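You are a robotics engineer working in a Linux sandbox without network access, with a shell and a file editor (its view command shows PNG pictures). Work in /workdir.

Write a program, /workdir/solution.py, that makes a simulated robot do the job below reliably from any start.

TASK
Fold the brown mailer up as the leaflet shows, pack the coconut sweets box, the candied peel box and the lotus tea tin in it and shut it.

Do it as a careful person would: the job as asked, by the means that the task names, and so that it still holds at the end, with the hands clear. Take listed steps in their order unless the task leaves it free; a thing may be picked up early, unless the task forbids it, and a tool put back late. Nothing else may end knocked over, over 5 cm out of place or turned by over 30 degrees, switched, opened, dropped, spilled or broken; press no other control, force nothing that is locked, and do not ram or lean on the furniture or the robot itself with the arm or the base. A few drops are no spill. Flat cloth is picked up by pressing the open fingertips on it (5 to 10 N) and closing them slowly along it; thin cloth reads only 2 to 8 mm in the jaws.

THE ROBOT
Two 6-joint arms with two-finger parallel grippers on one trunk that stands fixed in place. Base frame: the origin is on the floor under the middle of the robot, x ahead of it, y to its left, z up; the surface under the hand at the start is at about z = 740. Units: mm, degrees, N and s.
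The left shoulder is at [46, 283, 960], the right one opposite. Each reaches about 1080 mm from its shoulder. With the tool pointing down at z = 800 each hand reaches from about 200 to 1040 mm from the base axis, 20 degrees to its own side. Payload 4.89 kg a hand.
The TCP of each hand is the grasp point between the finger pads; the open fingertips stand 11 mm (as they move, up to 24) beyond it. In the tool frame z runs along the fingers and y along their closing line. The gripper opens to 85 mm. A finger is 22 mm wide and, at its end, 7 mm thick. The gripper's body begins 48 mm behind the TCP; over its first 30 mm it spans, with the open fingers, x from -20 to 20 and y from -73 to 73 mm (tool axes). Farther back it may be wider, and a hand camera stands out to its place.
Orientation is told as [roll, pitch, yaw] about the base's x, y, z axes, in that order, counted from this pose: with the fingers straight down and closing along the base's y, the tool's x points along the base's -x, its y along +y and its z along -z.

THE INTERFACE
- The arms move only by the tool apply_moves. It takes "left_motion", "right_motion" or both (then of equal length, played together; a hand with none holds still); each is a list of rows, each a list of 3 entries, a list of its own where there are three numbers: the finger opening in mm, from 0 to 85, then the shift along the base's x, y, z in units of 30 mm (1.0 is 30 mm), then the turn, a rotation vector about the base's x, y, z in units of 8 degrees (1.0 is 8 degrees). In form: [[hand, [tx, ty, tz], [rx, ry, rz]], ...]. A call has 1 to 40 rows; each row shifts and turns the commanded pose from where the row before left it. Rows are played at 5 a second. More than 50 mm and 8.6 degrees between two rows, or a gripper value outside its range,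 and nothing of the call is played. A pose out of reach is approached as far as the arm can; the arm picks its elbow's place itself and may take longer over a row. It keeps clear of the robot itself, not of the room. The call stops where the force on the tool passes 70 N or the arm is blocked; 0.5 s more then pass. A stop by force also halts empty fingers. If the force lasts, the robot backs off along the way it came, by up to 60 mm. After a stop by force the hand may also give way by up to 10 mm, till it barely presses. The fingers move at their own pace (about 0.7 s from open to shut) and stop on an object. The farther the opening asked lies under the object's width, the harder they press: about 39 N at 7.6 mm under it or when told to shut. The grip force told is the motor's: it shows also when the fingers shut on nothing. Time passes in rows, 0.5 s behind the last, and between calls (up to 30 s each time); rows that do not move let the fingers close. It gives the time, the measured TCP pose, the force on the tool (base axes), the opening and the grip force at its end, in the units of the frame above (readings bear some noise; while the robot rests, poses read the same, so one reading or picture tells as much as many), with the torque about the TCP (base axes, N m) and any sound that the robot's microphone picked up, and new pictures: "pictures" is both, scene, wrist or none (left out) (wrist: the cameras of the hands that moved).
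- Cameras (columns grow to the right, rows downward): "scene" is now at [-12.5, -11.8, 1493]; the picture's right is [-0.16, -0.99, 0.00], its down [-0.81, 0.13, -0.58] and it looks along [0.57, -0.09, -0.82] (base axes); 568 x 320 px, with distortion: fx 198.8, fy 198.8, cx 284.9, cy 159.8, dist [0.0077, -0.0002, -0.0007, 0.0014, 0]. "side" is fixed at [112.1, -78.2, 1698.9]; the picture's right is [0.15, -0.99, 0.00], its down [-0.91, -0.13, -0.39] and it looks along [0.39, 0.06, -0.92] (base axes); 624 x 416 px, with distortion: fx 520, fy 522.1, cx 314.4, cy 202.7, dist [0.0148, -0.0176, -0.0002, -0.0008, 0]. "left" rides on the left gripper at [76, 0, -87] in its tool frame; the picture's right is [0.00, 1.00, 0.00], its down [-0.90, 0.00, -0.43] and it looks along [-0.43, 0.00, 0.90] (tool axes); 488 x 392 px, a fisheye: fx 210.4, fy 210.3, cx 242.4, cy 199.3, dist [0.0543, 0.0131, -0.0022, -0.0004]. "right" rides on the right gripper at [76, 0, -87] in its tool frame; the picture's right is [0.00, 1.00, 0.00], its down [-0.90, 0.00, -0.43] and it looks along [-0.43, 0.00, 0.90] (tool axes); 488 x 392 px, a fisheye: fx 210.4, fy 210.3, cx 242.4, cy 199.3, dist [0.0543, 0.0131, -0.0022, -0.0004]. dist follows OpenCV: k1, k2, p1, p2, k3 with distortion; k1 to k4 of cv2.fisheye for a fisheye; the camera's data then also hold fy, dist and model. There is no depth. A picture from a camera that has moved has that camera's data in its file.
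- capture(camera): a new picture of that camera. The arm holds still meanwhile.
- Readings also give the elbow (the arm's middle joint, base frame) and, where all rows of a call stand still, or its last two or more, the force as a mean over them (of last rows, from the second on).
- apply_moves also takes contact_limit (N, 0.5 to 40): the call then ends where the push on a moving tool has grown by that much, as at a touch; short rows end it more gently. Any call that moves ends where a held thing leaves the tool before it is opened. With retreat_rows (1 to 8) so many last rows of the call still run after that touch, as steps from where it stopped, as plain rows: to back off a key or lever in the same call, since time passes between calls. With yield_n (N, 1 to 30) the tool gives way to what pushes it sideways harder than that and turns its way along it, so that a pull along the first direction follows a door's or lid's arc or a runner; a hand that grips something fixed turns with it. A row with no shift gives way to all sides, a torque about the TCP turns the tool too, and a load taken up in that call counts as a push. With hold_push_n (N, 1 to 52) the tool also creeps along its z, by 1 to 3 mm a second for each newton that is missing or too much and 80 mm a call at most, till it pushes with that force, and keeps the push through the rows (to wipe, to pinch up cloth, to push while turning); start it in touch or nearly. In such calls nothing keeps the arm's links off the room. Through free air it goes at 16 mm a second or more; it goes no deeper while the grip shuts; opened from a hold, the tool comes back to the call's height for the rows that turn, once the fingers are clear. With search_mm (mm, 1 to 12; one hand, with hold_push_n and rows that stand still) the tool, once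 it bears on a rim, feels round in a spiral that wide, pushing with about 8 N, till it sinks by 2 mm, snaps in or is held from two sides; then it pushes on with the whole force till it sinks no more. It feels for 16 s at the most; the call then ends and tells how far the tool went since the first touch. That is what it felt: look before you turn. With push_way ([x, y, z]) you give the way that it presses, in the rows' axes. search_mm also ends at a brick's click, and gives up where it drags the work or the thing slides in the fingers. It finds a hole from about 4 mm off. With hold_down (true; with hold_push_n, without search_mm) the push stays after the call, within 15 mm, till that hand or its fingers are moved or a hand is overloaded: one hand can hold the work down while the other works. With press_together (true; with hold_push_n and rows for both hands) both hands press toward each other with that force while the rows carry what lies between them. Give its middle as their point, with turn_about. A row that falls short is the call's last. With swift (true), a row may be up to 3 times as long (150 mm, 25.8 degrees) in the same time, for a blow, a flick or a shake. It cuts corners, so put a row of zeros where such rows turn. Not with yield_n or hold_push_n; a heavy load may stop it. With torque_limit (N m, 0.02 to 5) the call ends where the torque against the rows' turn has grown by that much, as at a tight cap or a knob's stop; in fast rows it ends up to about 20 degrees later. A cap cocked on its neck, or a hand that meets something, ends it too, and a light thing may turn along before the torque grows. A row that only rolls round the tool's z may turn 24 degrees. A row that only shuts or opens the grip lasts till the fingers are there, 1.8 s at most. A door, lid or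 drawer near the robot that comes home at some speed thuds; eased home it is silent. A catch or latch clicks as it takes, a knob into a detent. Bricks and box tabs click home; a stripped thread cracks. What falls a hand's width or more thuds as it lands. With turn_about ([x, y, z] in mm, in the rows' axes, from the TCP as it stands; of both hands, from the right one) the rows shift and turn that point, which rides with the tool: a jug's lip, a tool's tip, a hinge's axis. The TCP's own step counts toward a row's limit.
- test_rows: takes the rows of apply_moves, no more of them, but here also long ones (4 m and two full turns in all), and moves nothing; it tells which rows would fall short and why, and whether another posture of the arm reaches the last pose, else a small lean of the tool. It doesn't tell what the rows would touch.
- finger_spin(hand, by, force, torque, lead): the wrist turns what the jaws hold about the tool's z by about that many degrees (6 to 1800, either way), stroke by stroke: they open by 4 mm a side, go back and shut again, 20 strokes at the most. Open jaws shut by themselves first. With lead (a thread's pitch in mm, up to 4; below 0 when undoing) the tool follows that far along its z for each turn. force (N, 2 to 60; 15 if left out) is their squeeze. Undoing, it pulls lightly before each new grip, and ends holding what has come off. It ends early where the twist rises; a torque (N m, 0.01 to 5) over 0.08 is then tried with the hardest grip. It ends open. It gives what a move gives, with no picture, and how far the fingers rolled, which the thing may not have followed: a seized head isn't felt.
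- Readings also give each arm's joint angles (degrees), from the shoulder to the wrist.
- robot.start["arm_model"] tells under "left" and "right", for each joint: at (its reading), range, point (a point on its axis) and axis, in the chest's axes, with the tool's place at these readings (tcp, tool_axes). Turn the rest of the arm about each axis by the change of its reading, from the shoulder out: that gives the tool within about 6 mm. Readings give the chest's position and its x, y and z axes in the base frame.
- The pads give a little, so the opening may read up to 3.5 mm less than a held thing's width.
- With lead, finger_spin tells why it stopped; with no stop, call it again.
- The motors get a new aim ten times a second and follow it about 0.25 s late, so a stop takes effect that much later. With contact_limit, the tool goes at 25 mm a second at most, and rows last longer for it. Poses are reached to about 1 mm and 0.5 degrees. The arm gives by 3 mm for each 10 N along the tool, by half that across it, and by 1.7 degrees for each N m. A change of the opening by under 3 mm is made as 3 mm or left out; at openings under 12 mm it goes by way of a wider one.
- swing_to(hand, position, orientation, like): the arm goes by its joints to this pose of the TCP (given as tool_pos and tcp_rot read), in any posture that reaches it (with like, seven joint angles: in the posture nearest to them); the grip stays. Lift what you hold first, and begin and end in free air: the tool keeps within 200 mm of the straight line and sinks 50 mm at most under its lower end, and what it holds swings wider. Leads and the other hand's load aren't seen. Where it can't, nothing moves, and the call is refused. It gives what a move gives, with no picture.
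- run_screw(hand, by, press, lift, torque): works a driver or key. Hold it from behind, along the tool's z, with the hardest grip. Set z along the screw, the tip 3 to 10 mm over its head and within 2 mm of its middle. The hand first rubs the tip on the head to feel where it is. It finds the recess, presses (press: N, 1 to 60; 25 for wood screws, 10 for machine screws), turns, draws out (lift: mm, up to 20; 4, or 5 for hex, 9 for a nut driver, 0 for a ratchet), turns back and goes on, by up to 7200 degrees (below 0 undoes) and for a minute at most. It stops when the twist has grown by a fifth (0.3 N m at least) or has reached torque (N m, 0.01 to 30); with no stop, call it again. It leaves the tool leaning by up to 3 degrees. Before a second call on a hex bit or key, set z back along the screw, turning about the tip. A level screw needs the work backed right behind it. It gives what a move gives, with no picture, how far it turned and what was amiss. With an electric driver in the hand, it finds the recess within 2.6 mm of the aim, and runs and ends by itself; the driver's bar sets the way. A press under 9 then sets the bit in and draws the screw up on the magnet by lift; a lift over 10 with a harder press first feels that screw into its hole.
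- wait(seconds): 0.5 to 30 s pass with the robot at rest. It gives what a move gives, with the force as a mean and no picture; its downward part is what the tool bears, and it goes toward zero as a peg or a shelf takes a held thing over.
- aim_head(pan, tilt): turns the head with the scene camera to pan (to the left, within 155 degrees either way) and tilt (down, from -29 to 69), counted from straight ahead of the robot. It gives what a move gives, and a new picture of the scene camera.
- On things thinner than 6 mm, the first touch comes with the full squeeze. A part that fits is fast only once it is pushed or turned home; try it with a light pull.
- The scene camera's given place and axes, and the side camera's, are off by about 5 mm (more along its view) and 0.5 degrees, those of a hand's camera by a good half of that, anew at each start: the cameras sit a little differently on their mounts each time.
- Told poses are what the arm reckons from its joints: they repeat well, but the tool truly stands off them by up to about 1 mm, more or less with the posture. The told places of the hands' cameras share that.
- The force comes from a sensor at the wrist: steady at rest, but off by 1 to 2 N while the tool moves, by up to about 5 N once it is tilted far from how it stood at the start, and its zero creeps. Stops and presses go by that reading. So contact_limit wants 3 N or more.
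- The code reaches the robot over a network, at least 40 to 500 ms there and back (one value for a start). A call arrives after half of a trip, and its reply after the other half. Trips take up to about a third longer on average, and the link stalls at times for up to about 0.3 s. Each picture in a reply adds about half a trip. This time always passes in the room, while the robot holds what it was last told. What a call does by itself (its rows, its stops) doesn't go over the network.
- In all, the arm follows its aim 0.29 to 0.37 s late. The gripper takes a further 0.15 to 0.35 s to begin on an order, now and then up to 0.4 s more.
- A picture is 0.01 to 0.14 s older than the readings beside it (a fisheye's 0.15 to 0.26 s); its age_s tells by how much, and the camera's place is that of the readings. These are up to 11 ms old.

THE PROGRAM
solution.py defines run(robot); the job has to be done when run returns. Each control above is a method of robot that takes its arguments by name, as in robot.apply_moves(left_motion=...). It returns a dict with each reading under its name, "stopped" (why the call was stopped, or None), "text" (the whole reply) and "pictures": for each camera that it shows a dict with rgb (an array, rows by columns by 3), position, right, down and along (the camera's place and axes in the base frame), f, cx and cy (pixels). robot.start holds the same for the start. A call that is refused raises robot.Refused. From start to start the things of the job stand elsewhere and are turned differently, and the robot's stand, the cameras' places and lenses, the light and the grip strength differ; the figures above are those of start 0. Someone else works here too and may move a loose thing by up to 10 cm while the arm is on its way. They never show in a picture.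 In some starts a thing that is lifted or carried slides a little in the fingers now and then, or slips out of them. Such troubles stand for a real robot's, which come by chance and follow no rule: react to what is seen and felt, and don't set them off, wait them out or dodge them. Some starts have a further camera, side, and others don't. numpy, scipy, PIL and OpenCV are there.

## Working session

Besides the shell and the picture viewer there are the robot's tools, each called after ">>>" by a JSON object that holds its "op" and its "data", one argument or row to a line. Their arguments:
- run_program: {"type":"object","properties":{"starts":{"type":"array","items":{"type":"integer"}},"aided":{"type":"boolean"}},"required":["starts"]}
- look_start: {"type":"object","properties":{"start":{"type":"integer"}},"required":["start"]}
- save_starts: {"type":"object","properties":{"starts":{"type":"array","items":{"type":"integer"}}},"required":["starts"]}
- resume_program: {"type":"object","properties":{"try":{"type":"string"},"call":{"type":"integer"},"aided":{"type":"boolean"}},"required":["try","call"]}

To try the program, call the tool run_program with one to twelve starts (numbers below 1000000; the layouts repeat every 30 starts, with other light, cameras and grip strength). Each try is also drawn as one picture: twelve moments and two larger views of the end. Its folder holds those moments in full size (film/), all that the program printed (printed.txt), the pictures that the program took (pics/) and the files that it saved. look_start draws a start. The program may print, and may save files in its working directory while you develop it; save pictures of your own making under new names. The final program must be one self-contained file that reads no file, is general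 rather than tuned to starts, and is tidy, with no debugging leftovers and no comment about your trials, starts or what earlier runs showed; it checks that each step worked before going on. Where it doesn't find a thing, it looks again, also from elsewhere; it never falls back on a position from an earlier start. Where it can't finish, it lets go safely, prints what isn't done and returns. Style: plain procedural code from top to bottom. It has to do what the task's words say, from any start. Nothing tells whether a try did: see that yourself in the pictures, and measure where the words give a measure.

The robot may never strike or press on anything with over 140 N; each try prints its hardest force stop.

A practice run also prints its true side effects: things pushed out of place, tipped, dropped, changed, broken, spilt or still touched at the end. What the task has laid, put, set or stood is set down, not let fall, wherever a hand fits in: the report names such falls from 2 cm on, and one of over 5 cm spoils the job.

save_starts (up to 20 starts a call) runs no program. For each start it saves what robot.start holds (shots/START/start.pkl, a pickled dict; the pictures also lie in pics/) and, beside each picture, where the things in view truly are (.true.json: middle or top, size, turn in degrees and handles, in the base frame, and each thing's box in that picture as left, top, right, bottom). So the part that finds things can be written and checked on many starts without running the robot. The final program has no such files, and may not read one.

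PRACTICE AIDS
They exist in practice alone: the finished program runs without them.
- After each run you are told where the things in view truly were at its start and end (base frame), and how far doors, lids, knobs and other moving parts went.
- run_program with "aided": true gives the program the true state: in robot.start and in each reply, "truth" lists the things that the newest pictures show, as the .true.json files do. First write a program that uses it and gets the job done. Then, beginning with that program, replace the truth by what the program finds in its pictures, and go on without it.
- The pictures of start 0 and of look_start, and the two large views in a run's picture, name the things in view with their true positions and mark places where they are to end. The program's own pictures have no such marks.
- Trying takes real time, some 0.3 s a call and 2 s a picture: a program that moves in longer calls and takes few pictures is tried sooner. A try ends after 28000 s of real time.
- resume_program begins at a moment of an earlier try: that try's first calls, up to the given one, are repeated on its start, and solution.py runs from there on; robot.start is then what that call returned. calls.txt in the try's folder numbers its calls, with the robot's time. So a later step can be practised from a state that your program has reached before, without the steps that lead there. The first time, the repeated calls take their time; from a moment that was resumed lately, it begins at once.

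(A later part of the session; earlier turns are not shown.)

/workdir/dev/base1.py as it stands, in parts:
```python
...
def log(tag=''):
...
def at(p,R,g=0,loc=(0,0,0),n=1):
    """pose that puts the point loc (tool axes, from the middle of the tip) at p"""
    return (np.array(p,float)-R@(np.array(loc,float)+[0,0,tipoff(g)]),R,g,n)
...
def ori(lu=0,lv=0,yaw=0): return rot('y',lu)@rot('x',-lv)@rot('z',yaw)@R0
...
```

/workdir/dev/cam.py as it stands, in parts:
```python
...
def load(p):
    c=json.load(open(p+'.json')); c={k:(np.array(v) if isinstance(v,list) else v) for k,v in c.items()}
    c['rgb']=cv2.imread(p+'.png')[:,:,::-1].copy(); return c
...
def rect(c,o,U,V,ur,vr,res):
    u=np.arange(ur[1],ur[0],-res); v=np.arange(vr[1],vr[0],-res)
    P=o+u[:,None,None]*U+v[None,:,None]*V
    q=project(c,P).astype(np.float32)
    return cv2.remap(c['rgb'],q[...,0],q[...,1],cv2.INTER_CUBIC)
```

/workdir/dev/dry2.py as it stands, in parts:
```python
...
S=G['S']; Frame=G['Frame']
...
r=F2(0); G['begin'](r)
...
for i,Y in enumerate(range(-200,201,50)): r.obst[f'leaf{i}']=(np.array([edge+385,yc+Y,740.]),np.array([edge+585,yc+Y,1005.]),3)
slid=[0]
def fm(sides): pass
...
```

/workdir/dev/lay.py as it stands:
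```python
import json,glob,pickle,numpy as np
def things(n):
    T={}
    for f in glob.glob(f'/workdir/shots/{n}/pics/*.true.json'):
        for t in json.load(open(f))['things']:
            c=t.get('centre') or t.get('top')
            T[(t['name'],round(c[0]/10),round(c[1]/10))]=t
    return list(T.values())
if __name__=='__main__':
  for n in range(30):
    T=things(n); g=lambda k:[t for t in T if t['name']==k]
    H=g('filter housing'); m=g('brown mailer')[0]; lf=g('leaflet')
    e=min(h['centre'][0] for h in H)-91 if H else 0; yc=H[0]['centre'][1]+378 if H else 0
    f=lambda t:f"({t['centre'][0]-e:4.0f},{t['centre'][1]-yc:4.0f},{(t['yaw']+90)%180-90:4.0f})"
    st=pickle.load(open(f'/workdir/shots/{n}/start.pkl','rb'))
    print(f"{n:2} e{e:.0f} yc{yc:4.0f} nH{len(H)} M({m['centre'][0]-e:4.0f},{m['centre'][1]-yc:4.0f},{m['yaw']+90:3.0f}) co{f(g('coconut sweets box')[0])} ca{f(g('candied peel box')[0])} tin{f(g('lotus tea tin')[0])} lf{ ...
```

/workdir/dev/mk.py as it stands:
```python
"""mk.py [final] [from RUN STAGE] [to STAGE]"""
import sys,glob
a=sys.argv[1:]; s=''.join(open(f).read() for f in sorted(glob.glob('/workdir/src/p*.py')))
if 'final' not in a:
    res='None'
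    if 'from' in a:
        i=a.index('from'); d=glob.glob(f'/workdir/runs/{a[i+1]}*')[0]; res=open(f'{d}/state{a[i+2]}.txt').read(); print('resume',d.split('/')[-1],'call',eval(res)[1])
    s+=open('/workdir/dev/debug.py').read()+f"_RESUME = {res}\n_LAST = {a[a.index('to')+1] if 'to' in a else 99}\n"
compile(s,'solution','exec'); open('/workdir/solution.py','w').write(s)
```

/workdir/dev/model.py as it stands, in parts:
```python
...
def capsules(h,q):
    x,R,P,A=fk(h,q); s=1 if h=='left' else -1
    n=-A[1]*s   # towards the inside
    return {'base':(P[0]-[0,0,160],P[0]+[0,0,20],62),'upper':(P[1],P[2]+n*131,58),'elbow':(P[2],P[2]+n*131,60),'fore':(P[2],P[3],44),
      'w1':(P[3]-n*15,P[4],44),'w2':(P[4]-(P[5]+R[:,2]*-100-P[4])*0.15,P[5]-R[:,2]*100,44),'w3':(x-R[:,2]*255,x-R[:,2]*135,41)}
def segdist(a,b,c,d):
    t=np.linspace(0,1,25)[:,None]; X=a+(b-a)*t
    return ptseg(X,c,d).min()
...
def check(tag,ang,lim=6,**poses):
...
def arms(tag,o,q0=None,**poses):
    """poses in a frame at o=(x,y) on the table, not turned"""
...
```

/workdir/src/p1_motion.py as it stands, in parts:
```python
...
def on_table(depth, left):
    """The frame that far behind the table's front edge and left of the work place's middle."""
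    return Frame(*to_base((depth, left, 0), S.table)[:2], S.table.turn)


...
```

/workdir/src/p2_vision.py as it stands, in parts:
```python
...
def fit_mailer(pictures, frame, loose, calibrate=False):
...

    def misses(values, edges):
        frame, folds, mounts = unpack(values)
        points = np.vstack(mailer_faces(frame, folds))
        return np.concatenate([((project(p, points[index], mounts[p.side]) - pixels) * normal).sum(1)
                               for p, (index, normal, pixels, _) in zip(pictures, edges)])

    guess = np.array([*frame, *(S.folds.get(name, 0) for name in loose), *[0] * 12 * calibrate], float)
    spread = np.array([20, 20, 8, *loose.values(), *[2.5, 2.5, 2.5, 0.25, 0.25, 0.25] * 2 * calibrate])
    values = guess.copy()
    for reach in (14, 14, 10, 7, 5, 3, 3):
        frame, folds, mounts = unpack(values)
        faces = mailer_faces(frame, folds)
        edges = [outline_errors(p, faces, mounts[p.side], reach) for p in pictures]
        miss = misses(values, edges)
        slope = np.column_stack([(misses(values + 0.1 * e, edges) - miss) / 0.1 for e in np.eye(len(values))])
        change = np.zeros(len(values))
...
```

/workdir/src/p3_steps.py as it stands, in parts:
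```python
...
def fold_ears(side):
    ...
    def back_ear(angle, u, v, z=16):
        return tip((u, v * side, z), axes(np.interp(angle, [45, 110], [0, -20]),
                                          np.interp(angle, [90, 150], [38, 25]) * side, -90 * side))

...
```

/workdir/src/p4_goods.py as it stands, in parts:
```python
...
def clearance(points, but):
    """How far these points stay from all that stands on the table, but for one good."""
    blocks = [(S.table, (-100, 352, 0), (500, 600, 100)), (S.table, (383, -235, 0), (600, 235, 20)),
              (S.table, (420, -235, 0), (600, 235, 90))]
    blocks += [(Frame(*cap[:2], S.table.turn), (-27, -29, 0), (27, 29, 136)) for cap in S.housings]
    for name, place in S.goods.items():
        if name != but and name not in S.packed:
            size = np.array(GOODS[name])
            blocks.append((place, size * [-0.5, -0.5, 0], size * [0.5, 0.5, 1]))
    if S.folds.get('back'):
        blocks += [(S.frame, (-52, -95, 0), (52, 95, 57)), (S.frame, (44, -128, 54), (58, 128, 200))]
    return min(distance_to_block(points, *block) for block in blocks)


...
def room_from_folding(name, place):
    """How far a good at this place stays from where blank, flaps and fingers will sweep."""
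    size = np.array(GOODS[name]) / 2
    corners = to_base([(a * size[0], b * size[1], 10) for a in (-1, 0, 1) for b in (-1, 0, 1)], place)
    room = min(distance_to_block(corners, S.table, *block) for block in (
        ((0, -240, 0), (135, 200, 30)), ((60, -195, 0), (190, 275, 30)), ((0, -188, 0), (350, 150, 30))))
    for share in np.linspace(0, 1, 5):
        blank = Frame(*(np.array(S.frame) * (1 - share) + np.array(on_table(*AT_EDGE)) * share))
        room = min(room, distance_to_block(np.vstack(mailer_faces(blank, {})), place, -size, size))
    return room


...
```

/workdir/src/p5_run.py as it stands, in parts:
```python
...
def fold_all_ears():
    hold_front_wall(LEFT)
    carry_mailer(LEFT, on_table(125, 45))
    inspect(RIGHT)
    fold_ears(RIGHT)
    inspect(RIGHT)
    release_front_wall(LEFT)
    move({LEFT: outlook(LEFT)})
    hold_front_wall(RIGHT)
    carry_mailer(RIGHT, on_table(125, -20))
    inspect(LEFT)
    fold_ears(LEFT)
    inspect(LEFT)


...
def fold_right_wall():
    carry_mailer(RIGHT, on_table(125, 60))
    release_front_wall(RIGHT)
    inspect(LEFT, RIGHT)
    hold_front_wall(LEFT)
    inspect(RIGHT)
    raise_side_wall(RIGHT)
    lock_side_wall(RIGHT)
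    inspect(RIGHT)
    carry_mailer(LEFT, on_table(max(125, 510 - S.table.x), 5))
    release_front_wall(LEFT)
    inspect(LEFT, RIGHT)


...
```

View /workdir/v/a.png

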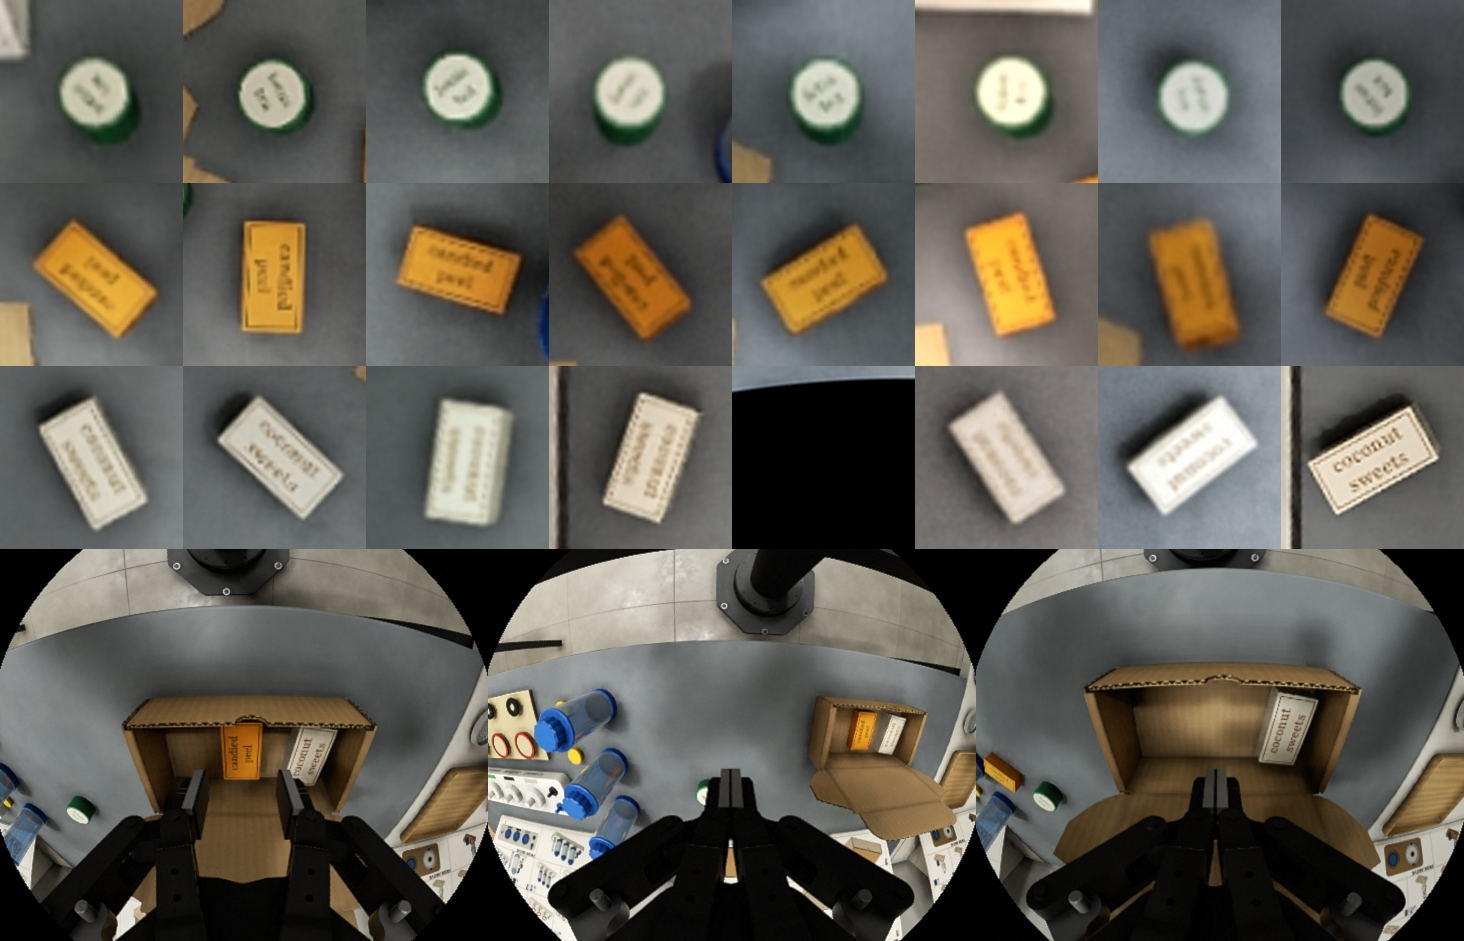

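```bash
cd /workdir && python3 - <<'E'
import sys; sys.path.insert(0,'dev'); import cam,cv2,numpy as np
from lay import things
ims=[]
for n in (0,1,5,9,10,17,25,28):
    T=things(n); H=[t for t in T if t['name']=='filter housing']; yc=H[0]['centre'][1]+378; e=max(h['centre'][0] for h in H)-301
    c=cam.load(f'shots/{n}/pics/000_left'); im=cam.rect(c,np.array([e,yc,740.]),np.array([1.,0,0]),np.array([0,1.,0]),(-30,420),(250,650),1.6)[:,:,::-1].copy()
    for Y in (330,400,500): cv2.line(im,(int((650-Y)/1.6),0),(int((650-Y)/1.6),20),(0,0,255),1)
    ims.append(im); print(n,[(t['name'],[t['centre'][0]-e,t['centre'][1]-yc],t['size']) for t in T if 'centre' in t and t['centre'][1]-yc>330 and 'size' in t])
cv2.imwrite('v/a.png',np.vstack([np.hstack(ims[:4]),np.hstack(ims[4:])]))
E
```

```text
0 []
1 []
5 []
9 [('bamboo tray', [263.0, 466.0], [190.0, 190.0, 20.0]), ('leaflet', [497.0, 571.0], [420.0, 193.0, 265.0])]
10 [('bamboo tray', [263.0, 466.0], [190.0, 190.0, 20.0])]
17 [('bamboo tray', [263.0, 466.0], [190.0, 190.0, 20.0]), ('drip plate', [93.0, 401.0], [60.0, 60.0, 15.0])]
25 [('drip plate', [198.0, 401.0], [60.0, 60.0, 15.0])]
28 [('bamboo tray', [263.0, 466.0], [190.0, 190.0, 20.0])]
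```

View /workdir/v/a.png

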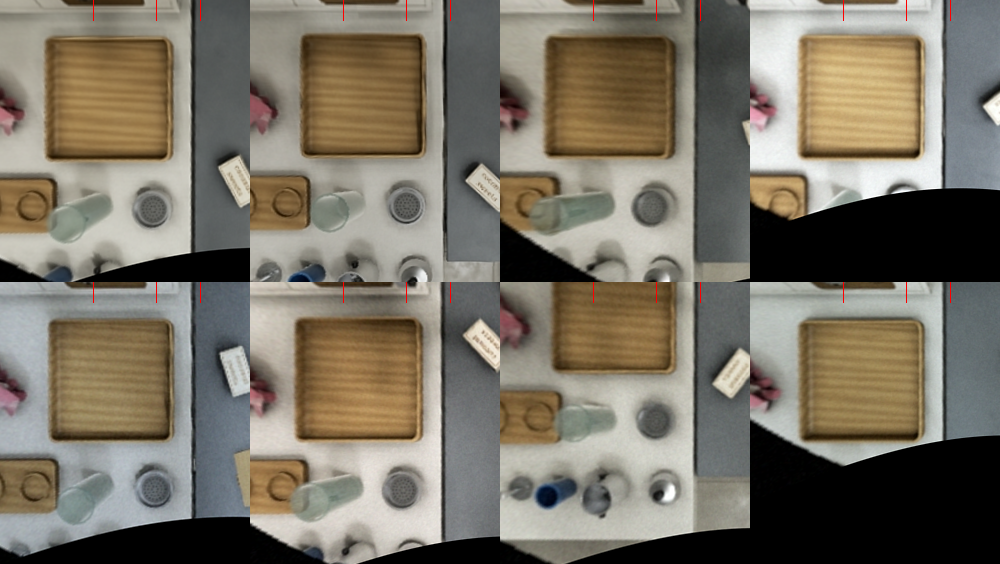

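```bash
cd /workdir && python3 - <<'E'
s=open('src/p4_goods.py').read()
s=s.replace("""    blocks = [(S.table, (-100, 352, 0), (500, 600, 100)), (S.table, (383, -235, 0), (600, 235, 20)),
              (S.table, (420, -235, 0), (600, 235, 90))]""","""    blocks = [(S.table, (-100, 360, 0), (500, 600, 35)), (S.table, (-100, 440, 0), (500, 600, 120)),    # next table
              (S.table, (383, -235, 0), (600, 235, 20)), (S.table, (420, -235, 0), (600, 235, 90))]    # leaflet""")
s=s.replace("((0, -240, 0), (135, 200, 30)), ((60, -195, 0), (190, 275, 30))","((0, -240, 0), (185, 200, 30)), ((60, -195, 0), (185, 280, 30))")
open('src/p4_goods.py','w').write(s)
s=open('src/p5_run.py').read()
s=s.replace("on_table(125, 45)","on_table(125, 70)").replace("on_table(125, 60)","on_table(125, 70)")
open('src/p5_run.py','w').write(s)
s=open('dev/dry2.py').read()
s=s.replace("slid=[0]","r.obst['glass']=(np.array([edge+95,yc+495,740.]),np.array([edge+95,yc+495,820.]),28); r.obst['pot']=(np.array([edge-10,yc+480,740.]),np.array([edge-10,yc+480,810.]),35)")
open('dev/dry2.py','w').write(s)
E
(for a in "300 100" "300 50"; do echo == $a; python3 dev/dry2.py $a; done > /tmp/d1 2>&1 &
for a in "300 -100" "400 -100"; do echo == $a; python3 dev/dry2.py $a; done > /tmp/d2 2>&1; wait); cat /tmp/d1 /tmp/d2| grep -v "hands=1[1-4]\|table=5\|low sweep"; python3 dev/mk.py
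```

```text
== 300 100
fold_long_walls:15>fold_front_wall:124 [5] l.stand=8@5 
fold_long_walls:15>fold_front_wall:125 [14] l.stand=9@1 
fold_all_ears:23>fold_ears:145 [17] r.w1/H1=19@17 
fold_all_ears:23>fold_ears:146 [23] r.fore/H0=-6@15 r.w1/H0=-12@15 
fold_all_ears:23>fold_ears:148 [14] r.fore/H0=-6@5 r.w1/H0=-12@5 
t 563.2000000000003 calls 229 {'lotu': [130.0, -273.0], 'coco': [241.0, 260.0], 'cand': [208.0, -287.0]}
== 300 50
fold_long_walls:15>fold_front_wall:124 [5] l.stand=8@5 
fold_long_walls:15>fold_front_wall:125 [14] l.stand=9@1 
fold_all_ears:23>fold_ears:146 [23] r.fore/H0=4@15 r.w1/H0=-3@15 
fold_all_ears:23>fold_ears:148 [14] r.w1/H0=-3@5 r.fore/H0=4@5 
t 563.0000000000002 calls 229 {'lotu': [130.0, -273.0], 'coco': [241.0, 260.0], 'cand': [208.0, -287.0]}
== 300 -100
fold_long_walls:15>fold_front_wall:124 [5] l.stand=8@5 
fold_long_walls:15>fold_front_wall:125 [14] l.stand=9@1 
t 562.6000000000004 calls 229 {'lotu': [130.0, -273.0], 'coco': [241.0, 260.0], 'cand': [208.0, -287.0]}
== 400 -100
t 563.0000000000005 calls 229 {'lotu': [130.0, -273.0], 'coco': [241.0, 260.0], 'cand': [208.0, -287.0]}
```

```bash
cd /workdir && cat > dev/t8.py <<'E'
import sys,numpy as np
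sys.path.insert(0,'/workdir/dev'); import model as M
sweep=((0, 79, 118), (20, 63, 124), (45, 40, 120), (70, 27, 111), (90, 20, 100),(110, 18, 89), (130, 19, 77), (140, 22, 70))
def test(lu,lv,label,yawf=lambda a:90):
    print(label)
    for a,u,v in sweep:
        side=-1; pose=M.at((u,v*side,16),M.ori(lu(a),lv(a)*side,yawf(a)),0); out=[]
        for e,yc in ((300,100),(300,50),(400,100),(300,-100)):
            import io,contextlib
            with contextlib.redirect_stdout(io.StringIO()): q=M.arms('',(e+125,yc+70),right=pose)['right']
            C=M.capsules('right',q)
            out.append(int(min(M.segdist(*C[m][:2],np.array([e+X,yc-378,740.]),np.array([e+X,yc-378,850.]))-30-C[m][2] for m in('fore','w1','w2') for X in(91,196,301))))
        z=min(min(C[m][0][2],C[m][1][2])-C[m][2]-740 for m in('fore','w1','w2'))
        M.check(f'  {a} {out} z{z:.0f}',{'FW':90,'BW':80,'RBE':a},8,right=pose)
test(lambda a:np.interp(a,[45,110],[0,-20]),lambda a:np.interp(a,[90,150],[38,25]),'now')
test(lambda a:np.interp(a,[45,110],[0,-20]),lambda a:np.interp(a,[45,100,150],[38,27,22]),'less')
E
python3 dev/t8.py
```

```text
now
  0 [21, 34, 28, 50] z182 r.fol+/RBE=0
  20 [28, 28, 28, 51] z182 r.pad+/ROW=8 r.fol+/RBE=1
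  45 [20, 22, 21, 55] z182 r.pad+/RBE=-0 r.pad+/ROW=6 r.pad-/RBE=5 r.pad-/ROW=6 r.fol+/RBE=0
  70 [0, 5, 3, 59] z169 r.pad+/RBE=-1 r.pad+/ROW=5 r.pad-/RBE=2 r.pad-/ROW=6
  90 [-11, -2, -4, 64] z150 r.pad+/RBE=0 r.pad+/ROW=5 r.pad-/RBE=0 r.pad-/ROW=7
  110 [2, 10, 10, 72] z137 r.pad+/B=7 r.pad+/RBE=2 r.pad+/ROW=5 r.pad-/RBE=-0 r.pad-/ROW=7 r.link+/RFE=8
  130 [30, 33, 34, 78] z143 r.pad+/B=6 r.pad+/RBE=4 r.pad-/RBE=-0 r.link+/RFE=4
  140 [45, 47, 47, 83] z146 r.pad+/B=6 r.pad+/RBE=4 r.pad-/RBE=-1 r.fol-/RBE=1 r.link+/FW=7 r.link+/RFE=3
less
  0 [21, 34, 28, 50] z182 r.fol+/RBE=0
  20 [28, 28, 28, 51] z182 r.pad+/ROW=8 r.fol+/RBE=1
  45 [20, 22, 21, 55] z182 r.pad+/RBE=-0 r.pad+/ROW=6 r.pad-/RBE=5 r.pad-/ROW=6 r.fol+/RBE=0
  70 [18, 22, 21, 67] z178 r.pad+/RBE=-1 r.pad+/ROW=6 r.pad-/RBE=1 r.pad-/ROW=7
  90 [26, 31, 31, 77] z166 r.pad+/RBE=-1 r.pad+/ROW=6 r.pad-/RBE=-1 r.link-/RLW=7
  110 [37, 41, 42, 85] z150 r.pad+/B=8 r.pad+/RBE=1 r.pad+/ROW=6 r.pad-/RBE=-1 r.link+/RFE=7
  130 [55, 57, 58, 90] z153 r.pad+/B=6 r.pad+/RBE=3 r.pad-/RBE=-1 r.link+/FW=7 r.link+/RFE=4
  140 [65, 66, 67, 94] z154 r.pad+/B=7 r.pad+/RBE=4 r.pad-/RBE=-1 r.fol-/RBE=1 r.link+/FW=7 r.link+/RFE=4
```

```bash
cd /workdir && sed -i 's/np.interp(angle, \[90, 150\], \[38, 25\]) \* side, -90 \* side/np.interp(angle, [45, 100, 150], [37, 28, 23]) * side, -90 * side/' src/p3_steps.py && python3 dev/mk.py && cat > dev/logs.sh <<'E'
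# logs.sh N [pattern]: logs of the last N runs
cd /workdir; for r in $(ls -d runs/* | tail -$1); do echo "== $r"; if [ -n "$2" ]; then grep -E "$2" $r/log.txt; else cat $r/log.txt; fi | cut -c1-${W:-200}; done; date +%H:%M
E
```

```text
(no output)
```

>>> {"op": "run_program", "data": {
  "starts": [1],
  "aided": true
}}

```text
start 1: the program ran to its end; ended at 4 s after 4 calls; force stops 0; side effects: none; picture: runs/048_start1/film.png
truly, at the start (base frame, mm): brown mailer middle [537.0, 118.0, 741.0], turned -112.0 degrees; coconut sweets box middle [522.0, 372.0, 751.0], turned -133.0 degrees; brown mailer inside top [541.0, 117.0, 743.0], turned -112.0 degrees; candied peel box middle [516.0, -164.0, 750.0], turned 178.0 degrees; lotus tea tin middle [569.0, -91.0, 752.0], turned -150.0 degrees; filter housing middle [596.0, -278.0, 807.0], turned -90.0 degrees; filter housing middle [491.0, -278.0, 807.0], turned -90.0 degrees; filter housing middle [701.0, -278.0, 807.0], turned -90.0 degrees; brown mailer right lid wing middle [640.0, -31.0, 741.0], turned to 0.0 degrees (shut 90.0, open 0.0); brown mailer right back ear middle [566.0, -12.0, 741.0], turned to 0.0 degrees (shut 90.0, open 0.0); brown mailer right inner wall middle [472.0, -48.0, 741.0], turned to 0.0 degrees (shut 90.0, open 0.0); yellow end piece middle [581.0, -358.0, 747.0], turned -90.0 degrees; brown mailer right wall top middle [483.0, -21.0, 741.0], turned to -0.0 degrees (shut 90.0, open 0.0); yellow end piece middle [671.0, -358.0, 747.0], turned -90.0 degrees; brown mailer right outer wall middle [493.0, 7.0, 741.0], turned to -0.0 degrees (shut 90.0, open 0.0); yellow end piece middle [491.0, -358.0, 747.0], turned -90.0 degrees
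truly, at the end (base frame, mm): brown mailer middle [537.0, 118.0, 741.0], turned -112.0 degrees; coconut sweets box middle [522.0, 372.0, 751.0], turned -133.0 degrees; brown mailer inside top [541.0, 117.0, 743.0], turned -112.0 degrees; candied peel box middle [516.0, -164.0, 750.0], turned 178.0 degrees; lotus tea tin middle [569.0, -91.0, 752.0], turned -150.0 degrees; filter housing middle [596.0, -278.0, 807.0], turned -90.0 degrees; filter housing middle [701.0, -278.0, 807.0], turned -90.0 degrees; filter housing middle [491.0, -278.0, 807.0], turned -90.0 degrees; brown mailer left back ear middle [647.0, 195.0, 741.0], turned to 0.0 degrees (shut 90.0, open 0.0); brown mailer back wall middle [608.0, 91.0, 741.0], turned to -0.0 degrees (shut 90.0, open 0.0); brown mailer left lid wing middle [714.0, 157.0, 741.0], turned to 0.0 degrees (shut 90.0, open 0.0); brown mailer lid middle [677.0, 64.0, 741.0], turned to -0.0 degrees (shut 90.0, open 0.0); brown mailer left outer wall middle [581.0, 230.0, 741.0], turned to -0.0 degrees (shut 90.0, open 0.0); brown mailer left wall top middle [592.0, 258.0, 741.0], turned to -0.0 degrees (shut 90.0, open 0.0); brown mailer right lid wing middle [640.0, -31.0, 741.0], turned to 0.0 degrees (shut 90.0, open 0.0); brown mailer left inner wall middle [603.0, 285.0, 741.0], turned to -0.0 degrees (shut 90.0, open 0.0)
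truly, parts that move: brown mailer right lid wing turns from 90 (shut) to 0 (open) degrees: 0 at the start, 0 to 0 on the way, 0 at the end; brown mailer right back ear turns from 90 (shut) to 0 (open) degrees: 0 at the start, 0 to 0 on the way, 0 at the end; brown mailer right inner wall turns from 90 (shut) to 0 (open) degrees: 0 at the start, 0 to 0 on the way, 0 at the end; brown mailer right wall top turns from 90 (shut) to 0 (open) degrees: -0 at the start, -0 to -0 on the way, -0 at the end; brown mailer right outer wall turns from 90 (shut) to 0 (open) degrees: -0 at the start, -0 to -0 on the way, -0 at the end; brown mailer left back ear turns from 90 (shut) to 0 (open) degrees: 0 at the start, 0 to 0 on the way, 0 at the end; brown mailer back wall turns from 90 (shut) to 0 (open) degrees: -0 at the start, -0 to -0 on the way, -0 at the end; brown mailer left lid wing turns from 90 (shut) to 0 (open) degrees: 0 at the start, 0 to 0 on the way, 0 at the end
```

```bash
cd /workdir && sh dev/logs.sh 1
```

```text
== runs/048_start1
STAGE 0 survey call 0 t=0.0
FAILED  box[537,118],-22
  File "solution.py", line 447, in survey
    blank, _, _, share = fit_mailer(pictures, search_mailer(pictures, range(-48, 49, 4)), {})
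                         ~~~~~~~~~~^^^^^^^^^^^^^^^^^^^^^^^^^^^^^^^^^^^^^^^^^^^^^^^^^^^^^^^^^^
  File "solution.py", line 347, in fit_mailer
    change = -np.linalg.solve(slope.T * weight @ slope + np.diag(spread ** -2),
                                                                 ~~~~~~~^^~~~
ValueError: Integers to negative integer powers are not allowed.

14:33
```

```bash
cd /workdir && sed -i 's/\* 2 \* calibrate\])$/* 2 * calibrate], float)/' src/p2_vision.py && grep -n "spread = " src/p2_vision.py && python3 dev/mk.py
```

```text
173:    spread = np.array([20, 20, 8, *loose.values(), *[2.5, 2.5, 2.5, 0.25, 0.25, 0.25] * 2 * calibrate], float)
```

>>> {"op": "run_program", "data": {
  "starts": [1],
  "aided": true
}}

```text
start 1: the program ran to its end; ended at 824 s after 654 calls; force stops 0; side effects: none; picture: runs/049_start1/film.png
truly, at the start (base frame, mm): brown mailer middle [537.0, 118.0, 741.0], turned -112.0 degrees; coconut sweets box middle [522.0, 372.0, 751.0], turned -133.0 degrees; brown mailer inside top [541.0, 117.0, 743.0], turned -112.0 degrees; candied peel box middle [516.0, -164.0, 750.0], turned 178.0 degrees; lotus tea tin middle [569.0, -91.0, 752.0], turned -150.0 degrees; filter housing middle [596.0, -278.0, 807.0], turned -90.0 degrees; filter housing middle [491.0, -278.0, 807.0], turned -90.0 degrees; filter housing middle [701.0, -278.0, 807.0], turned -90.0 degrees; brown mailer right lid wing middle [640.0, -31.0, 741.0], turned to 0.0 degrees (shut 90.0, open 0.0); brown mailer right back ear middle [566.0, -12.0, 741.0], turned to 0.0 degrees (shut 90.0, open 0.0); brown mailer right inner wall middle [472.0, -48.0, 741.0], turned to 0.0 degrees (shut 90.0, open 0.0); yellow end piece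 middle [581.0, -358.0, 747.0], turned -90.0 degrees; brown mailer right wall top middle [483.0, -21.0, 741.0], turned to -0.0 degrees (shut 90.0, open 0.0); yellow end piece middle [671.0, -358.0, 747.0], turned -90.0 degrees; brown mailer right outer wall middle [493.0, 7.0, 741.0], turned to -0.0 degrees (shut 90.0, open 0.0); yellow end piece middle [491.0, -358.0, 747.0], turned -90.0 degrees
truly, at the end (base frame, mm): brown mailer middle [525.0, 123.0, 741.0], turned -88.0 degrees; coconut sweets box middle [644.0, 382.0, 751.0], turned 180.0 degrees; brown mailer inside top [529.0, 123.0, 743.0], turned -88.0 degrees; candied peel box middle [516.0, -164.0, 750.0], turned 178.0 degrees; lotus tea tin middle [643.0, -124.0, 752.0], turned -86.0 degrees; brown mailer left lid wing middle [590.0, 226.0, 840.0], turned to -12.2 degrees (shut 90.0, open 0.0); brown mailer right lid wing middle [586.0, 26.0, 842.0], turned to 23.2 degrees (shut 90.0, open 0.0); brown mailer tuck flap middle [601.0, 126.0, 910.0], turned to 0.3 degrees (shut 90.0, open 0.0); brown mailer lid middle [590.0, 126.0, 841.0], turned to -0.2 degrees (shut 90.0, open 0.0); filter housing middle [701.0, -278.0, 807.0], turned -90.0 degrees; brown mailer left wall top middle [522.0, 213.0, 795.0], turned to 74.9 degrees (shut 90.0, open 0.0); brown mailer left back ear middle [554.0, 215.0, 770.0], turned to 89.5 degrees (shut 90.0, open 0.0); brown mailer right inner wall middle [531.0, -26.0, 779.0], turned to 1.3 degrees (shut 90.0, open 0.0); filter housing middle [596.0, -278.0, 807.0], turned -90.0 degrees; brown mailer right back ear middle [564.0, 23.0, 769.0], turned to 57.5 degrees (shut 90.0, open 0.0); brown mailer left outer wall middle [522.0, 217.0, 768.0], turned to 89.6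 degrees (shut 90.0, open 0.0)
truly, parts that move: brown mailer right lid wing turns from 90 (shut) to 0 (open) degrees: 0 at the start, 0 to 61.6 on the way, 23.2 at the end; brown mailer right back ear turns from 90 (shut) to 0 (open) degrees: 0 at the start, -19 to 119.6 on the way, 57.5 at the end; brown mailer right inner wall turns from 90 (shut) to 0 (open) degrees: 0 at the start, -0.8 to 11.4 on the way, 1.3 at the end; brown mailer right wall top turns from 90 (shut) to 0 (open) degrees: -0 at the start, -0 to 136.7 on the way, 77.4 at the end; brown mailer right outer wall turns from 90 (shut) to 0 (open) degrees: -0 at the start, -0.1 to 18.4 on the way, 5.5 at the end; brown mailer left back ear turns from 90 (shut) to 0 (open) degrees: 0 at the start, -19 to 139.6 on the way, 89.5 at the end; brown mailer back wall turns from 90 (shut) to 0 (open) degrees: -0 at the start, -0 to 144.7 on the way, 81.1 at the end; brown mailer left lid wing turns from 90 (shut) to 0 (open) degrees: 0 at the start, -12.3 to 0 on the way, -12.2 at the end
```

```bash
cd /workdir && sh dev/logs.sh 1
```

```text
== runs/049_start1
STAGE 0 survey call 0 t=0.0
  lotu 16 find_good:1185 sc0.92 at[166,-214],0 err(-0.3,-0.3,0) z12 tilt0
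  coco 16 find_good:1185 sc0.86 at[118,248],46 err(-1.3,-1.3,-1) z11 tilt0
  cand 16 find_good:1185 sc0.79 at[115,-282],-2 err(1.7,3.7,0) z10 tilt0
  table [402.7 122.2   0. ] blank [537.9 118.2 -21.5] Frame(x=537.0, y=118.0, turn=-22.0) 3 {1: [1.3, -1.0, 0.3, 0.1, 0.0, 0.2], -1: [-0.9, 1.0, 1.0, 0.1, -0.2, 0.0]}
STAGE 1 clear_work_place call 16 t=16.8
  lotu 20 find_good:1185 sc0.92 at[166,-213],0 err(0.2,0.2,0) z12 tilt0
  lotu 28 find_good:1185 sc0.43 MISSED true[195,-305,12] tilt0
  lotu 34 find_good:1185 sc0.91 at[196,-306],0 err(0.7,-1.3,0) z12 tilt0
  lotu 38 find_good:1185 sc0.91 at[196,-304],0 err(1.2,0.7,0) z12 tilt0
    44 t57 set_down:917<move_aside:965 {l: [0,0,0],r: [1,-1,1]} g85.1,43.7  box[-1,-1],-1 STOP stopped in row 4 (right hand): the force on the tool changed by as much as 
  lotu 49 find_good:1185 sc0.66 at[192,-220],0 err(-48.3,24.7,0) z12 tilt0
  lotu 53 find_good:1185 sc0.95 at[240,-246],0 err(0.2,-0.3,0) z12 tilt0
  lotu 57 find_good:1185 sc0.91 at[241,-245],0 err(0.7,0.2,0) z12 tilt0
    63 t81 set_down:917<move_aside:965 {l: [-1,1,0],r: [0,-1,1]} g85.1,43.7  box[-1,-1],-1 STOP stopped in row 4 (right hand): the force on the tool changed by as much as 
  lotu 68 find_good:1185 sc0.91 at[242,-246],0 err(1.2,0.2,0) z12 tilt0
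  coco 72 find_good:1185 sc0.94 at[120,249],48 err(0.8,-0.5,1) z11 tilt0
    78 t104 set_down:917<move_aside:965 {l: [0,1,1],r: [0,-1,0]} g36.1,60.5  box[-1,-1],-1 STOP stopped in row 4 (left hand): the force on the tool changed by as much as w
  coco 83 find_good:1185 sc0.93 at[242,259],0 err(0.2,-0.8,0) z11 tilt0
  look 87 inspect:505 sh0.98 moved(-0.0,-0.3,0.0) err(0.8,-0.0,0.5) 
  look 96 inspect:505 sh0.96 moved(17.0,5.2,-7.2) err(-0.3,-0.6,-0.2) 
  look 105 inspect:505 sh0.97 moved(5.6,0.9,-2.1) err(0.3,0.1,-0.1) 
  look 114 inspect:505 sh0.97 moved(2.0,0.1,-0.9) err(-0.3,-0.7,0.1) 
STAGE 2 fold_long_walls call 114 t=153.2
    126 t194 fold_back_wall:592<fold_long_walls:1041 {l: [1,0,-1],r: [0,-1,0]} g59.1,0.0 BW=84 LBE=-6 LLW=-12 RBE=-6 box[-6,5],2 STOP stopped in row 3 (left hand): the held thing left the tool; the co
  look 131 inspect:505 sh0.94 moved(-5.8,3.9,1.7) err(-0.1,-0.7,-0.2) BW=82 L=5/1 TF=-1/0 LLW=-11/-12 RLW=1/0
    138 t227 fold_front_wall:617<fold_long_walls:1043 {l: [0,0,0],r: [0,0,0]} g0.0,47.9 BW=83 FW=81 RBE=-6 box[4,2],-3 STOP stopped in row 4 (right hand): the held thing left the tool; the commanded 
  look 144 inspect:505 sh0.96 moved(4.3,1.5,-2.7) err(0.2,-0.1,0.2) BW=81 FW=81 L=5/1 TF=-1/0 LLW=-10/-12 RLW=1/0
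STAGE 3 fold_all_ears call 144 t=235.3
  look 151 inspect:505 sh0.89 moved(0.2,0.3,-0.1) err(-0.1,-0.5,-0.1) BW=79/81 FW=84/89 L=4/1 TF=0 LLW=-9/-12 RLW=2/0
  look 162 inspect:505 sh0.67 moved(0.8,7.7,0.2) err(0.8,-0.8,0.2) BW=80/79 FW=83/90 L=-1/-1 TF=-0 LLW=-9/-12 RLW=-1/30
  look 171 inspect:505 sh0.93 moved(1.4,0.7,-0.1) err(0.1,-0.1,-0.1) BW=78/78 FW=83/90 L=0/-1 TF=-3 LLW=-10/-12 RLW=26/30
  look 182 inspect:505 sh0.93 moved(-0.1,-0.6,0.1) err(-0.0,-0.7,0.0) BW=79/79 FW=84/90 L=1/1 TF=-0 LLW=-10/-12 RLW=28/30
STAGE 4 fold_left_wall call 182 t=335.9
    202 t385 lock_side_wall:710<fold_left_wall:1065 {l: [0,1,2],r: [0,-2,-1]} g33.6,2.8 BW=81 FW=90 LBE=92 LFE=89 LIW=62 LLW=-12 LOW=89 LWT=84 RBE=63 RFE=77 box[0,0],-0 STOP stopped in row 3 (left han
    205 t390 lock_side_wall:712<fold_left_wall:1065 {l: [0,1,-1],r: [0,-2,0]} g16.8,2.8 BW=82 FW=90 LBE=89 LFE=89 LIW=105 LLW=-12 LOW=90 LWT=74 RBE=63 RFE=77 box[0,0],-0 STOP stopped in row 4 (left ha
  look 212 inspect:505 sh0.81 moved(0.6,0.6,-0.1) err(0.6,-0.1,-0.0) L=-10/1 TF=-1 LLW=-17 RLW=19/30
STAGE 5 fold_right_wall call 212 t=400.8
  look 219 inspect:505 sh0.79 moved(-0.1,-0.2,0.1) err(0.6,-0.0,0.1) L=-11/1 TF=2/0 LLW=-18/-12 RLW=29/30
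  look 224 inspect:505 sh0.73 moved(1.0,-0.2,0.2) err(0.6,-0.2,0.3) L=-10/1 TF=-2 LLW=-18/-12 RLW=1/30
  look 247 inspect:505 sh0.40 moved(1.8,3.7,-2.1) err(2.4,3.4,-1.8) L=2/-0 TF=8 LLW=-24/-12 RLW=-10/23
  look 254 inspect:505 sh0.67 moved(-2.5,-3.0,1.7) err(0.2,1.3,-0.3) L=-13/-0 TF=-1/0 LLW=-17/-12 RLW=14/23
STAGE 6 pack_goods call 254 t=474.6
  lotu 258 find_good:1185 sc0.61 MISSED true[240,-246,12] tilt0
  lotu 264 find_good:1185 sc0.93 at[241,-246],0 err(0.7,-0.3,0) z12 tilt0
  lotu 268 find_good:1185 sc0.59 MISSED true[240,-246,12] tilt0
  lotu 274 find_good:1185 sc0.93 at[241,-246],0 err(0.7,-0.3,0) z12 tilt0
  lotu 278 find_good:1185 sc0.56 MISSED true[240,-246,12] tilt0
  lotu 284 find_good:1185 sc0.93 at[241,-246],0 err(0.7,-0.3,0) z12 tilt0
  lotu 288 find_good:1185 sc0.58 MISSED true[240,-246,12] tilt0
  lotu 294 find_good:1185 sc0.93 at[241,-246],0 err(0.7,-0.3,0) z12 tilt0
  lotu 298 find_good:1185 sc0.57 MISSED true[240,-246,12] tilt0
  lotu 304 find_good:1185 sc0.93 at[241,-246],0 err(0.7,-0.3,0) z12 tilt0
  lotu 308 find_good:1185 sc0.56 MISSED true[240,-246,12] tilt0
  lotu 314 find_good:1185 sc0.93 at[241,-246],0 err(0.7,-0.3,0) z12 tilt0
  lotu 318 find_good:1185 sc0.58 MISSED true[240,-246,12] tilt0
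  lotu 324 find_good:1185 sc0.93 at[241,-246],0 err(0.7,-0.3,0) z12 tilt0
  lotu 328 find_good:1185 sc0.57 MISSED true[240,-246,12] tilt0
  lotu 334 find_good:1185 sc0.93 at[241,-246],0 err(0.7,-0.3,0) z12 tilt0
  lotu 338 find_good:1185 sc0.57 MISSED true[240,-246,12] tilt0
  lotu 344 find_good:1185 sc0.93 at[241,-246],0 err(0.7,-0.3,0) z12 tilt0
  lotu 348 find_good:1185 sc0.56 MISSED true[240,-246,12] tilt0
  lotu 354 find_good:1185 sc0.93 at[241,-246],0 err(0.7,-0.3,0) z12 tilt0
  lotu 358 find_good:1185 sc0.59 MISSED true[240,-246,12] tilt0
  lotu 364 find_good:1185 sc0.93 at[241,-246],0 err(0.7,-0.3,0) z12 tilt0
  lotu 368 find_good:1185 sc0.58 MISSED true[240,-246,12] tilt0
  lotu 374 find_good:1185 sc0.93 at[241,-246],0 err(0.7,-0.3,0) z12 tilt0
  lotu 378 find_good:1185 sc0.56 MISSED true[240,-246,12] tilt0
  lotu 384 find_good:1185 sc0.93 at[241,-246],0 err(0.7,-0.3,0) z12 tilt0
  lotu 388 find_good:1185 sc0.58 MISSED true[240,-246,12] tilt0
  lotu 394 find_good:1185 sc0.93 at[241,-246],0 err(0.7,-0.3,0) z12 tilt0
  lotu 398 find_good:1185 sc0.57 MISSED true[240,-246,12] tilt0
  lotu 404 find_good:1185 sc0.93 at[241,-246],0 err(0.7,-0.3,0) z12 tilt0
  lotu 408 find_good:1185 sc0.57 MISSED true[240,-246,12] tilt0
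  lotu 414 find_good:1185 sc0.93 at[241,-246],0 err(0.7,-0.3,0) z12 tilt0
  lotu 418 find_good:1185 sc0.58 MISSED true[240,-246,12] tilt0
  lotu 424 find_good:1185 sc0.94 at[241,-246],0 err(0.7,-0.3,0) z12 tilt0
  lotu 428 find_good:1185 sc0.57 MISSED true[240,-246,12] tilt0
  lotu 434 find_good:1185 sc0.94 at[241,-246],0 err(0.7,-0.3,0) z12 tilt0
  lotu 438 find_good:1185 sc0.59 MISSED true[240,-246,12] tilt0
  lotu 444 find_good:1185 sc0.94 at[241,-246],0 err(0.7,-0.3,0) z12 tilt0
  lotu 448 find_good:1185 sc0.58 MISSED true[240,-246,12] tilt0
  lotu 454 find_good:1185 sc0.93 at[241,-246],0 err(0.7,-0.3,0) z12 tilt0
  lotu 458 find_good:1185 sc0.59 MISSED true[240,-246,12] tilt0
  lotu 464 find_good:1185 sc0.93 at[241,-246],0 err(0.7,-0.3,0) z12 tilt0
  lotu 468 find_good:1185 sc0.57 MISSED true[240,-246,12] tilt0
  lotu 474 find_good:1185 sc0.93 at[241,-246],0 err(0.7,-0.3,0) z12 tilt0
  lotu 478 find_good:1185 sc0.59 MISSED true[240,-246,12] tilt0
  lotu 484 find_good:1185 sc0.93 at[241,-246],0 err(0.7,-0.3,0) z12 tilt0
  lotu 488 find_good:1185 sc0.58 MISSED true[240,-246,12] tilt0
  lotu 494 find_good:1185 sc0.93 at[241,-246],0 err(0.7,-0.3,0) z12 tilt0
  lotu 498 find_good:1185 sc0.59 MISSED true[240,-246,12] tilt0
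  lotu 504 find_good:1185 sc0.93 at[241,-246],0 err(0.7,-0.3,0) z12 tilt0
  lotu 508 find_good:1185 sc0.58 MISSED true[240,-246,12] tilt0
  lotu 514 find_good:1185 sc0.93 at[241,-246],0 err(0.7,-0.3,0) z12 tilt0
  lotu 518 find_good:1185 sc0.60 MISSED true[240,-246,12] tilt0
  lotu 524 find_good:1185 sc0.94 at[241,-246],0 err(0.7,-0.3,0) z12 tilt0
  lotu 528 find_good:1185 sc0.59 MISSED true[240,-246,12] tilt0
  lotu 534 find_good:1185 sc0.93 at[241,-246],0 err(0.7,-0.3,0) z12 tilt0
  lotu 538 find_good:1185 sc0.59 MISSED true[240,-246,12] tilt0
  lotu 544 find_good:1185 sc0.94 at[241,-246],0 err(0.7,-0.3,0) z12 tilt0
  lotu 548 find_good:1185 sc0.59 MISSED true[240,-246,12] tilt0
  lotu 554 find_good:1185 sc0.94 at[241,-246],0 err(0.7,-0.3,0) z12 tilt0
  lotu 558 find_good:1185 sc0.60 MISSED true[240,-246,12] tilt0
  lotu 564 find_good:1185 sc0.94 at[241,-246],0 err(0.7,-0.3,0) z12 tilt0
  lotu 568 find_good:1185 sc0.59 MISSED true[240,-246,12] tilt0
  lotu 574 find_good:1185 sc0.93 at[241,-246],0 err(0.7,-0.3,0) z12 tilt0
  lotu 578 find_good:1185 sc0.59 MISSED true[240,-246,12] tilt0
  lotu 584 find_good:1185 sc0.93 at[241,-246],0 err(0.7,-0.3,0) z12 tilt0
  lotu 588 find_good:1185 sc0.61 MISSED true[240,-246,12] tilt0
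  lotu 594 find_good:1185 sc0.94 at[241,-246],0 err(0.7,-0.3,0) z12 tilt0
  lotu 598 find_good:1185 sc0.59 MISSED true[240,-246,12] tilt0
  lotu 604 find_good:1185 sc0.93 at[241,-246],0 err(0.7,-0.3,0) z12 tilt0
  lotu 608 find_good:1185 sc0.60 MISSED true[240,-246,12] tilt0
  lotu 614 find_good:1185 sc0.93 at[241,-246],0 err(0.7,-0.3,0) z12 tilt0
  lotu 618 find_good:1185 sc0.60 MISSED true[240,-246,12] tilt0
  lotu 624 find_good:1185 sc0.94 at[241,-246],0 err(0.7,-0.3,0) z12 tilt0
  lotu 628 find_good:1185 sc0.59 MISSED true[240,-246,12] tilt0
  lotu 634 find_good:1185 sc0.93 at[241,-246],0 err(0.7,-0.3,0) z12 tilt0
  lotu 638 find_good:1185 sc0.59 MISSED true[240,-246,12] tilt0
  lotu 644 find_good:1185 sc0.94 at[241,-246],0 err(0.7,-0.3,0) z12 tilt0
  lotu 648 find_good:1185 sc0.60 MISSED true[240,-246,12] tilt0
  lotu 654 find_good:1185 sc0.93 at[241,-246],0 err(0.7,-0.3,0) z12 tilt0
FAILED LBE=90 LLW=-12 LOW=90 LWT=75 RBE=58 RLW=23 box[0,-1],0
    ~~~~~^^
  File "solution.py", line 1085, in pack_goods
    pack(name)
    ~~~~^^^^^^
  File "solution.py", line 1028, in pack
    raise Trouble(f'the {name} could not be packed')
<run_path>.Trouble: the lotus tea tin could not be packed

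14:47
```

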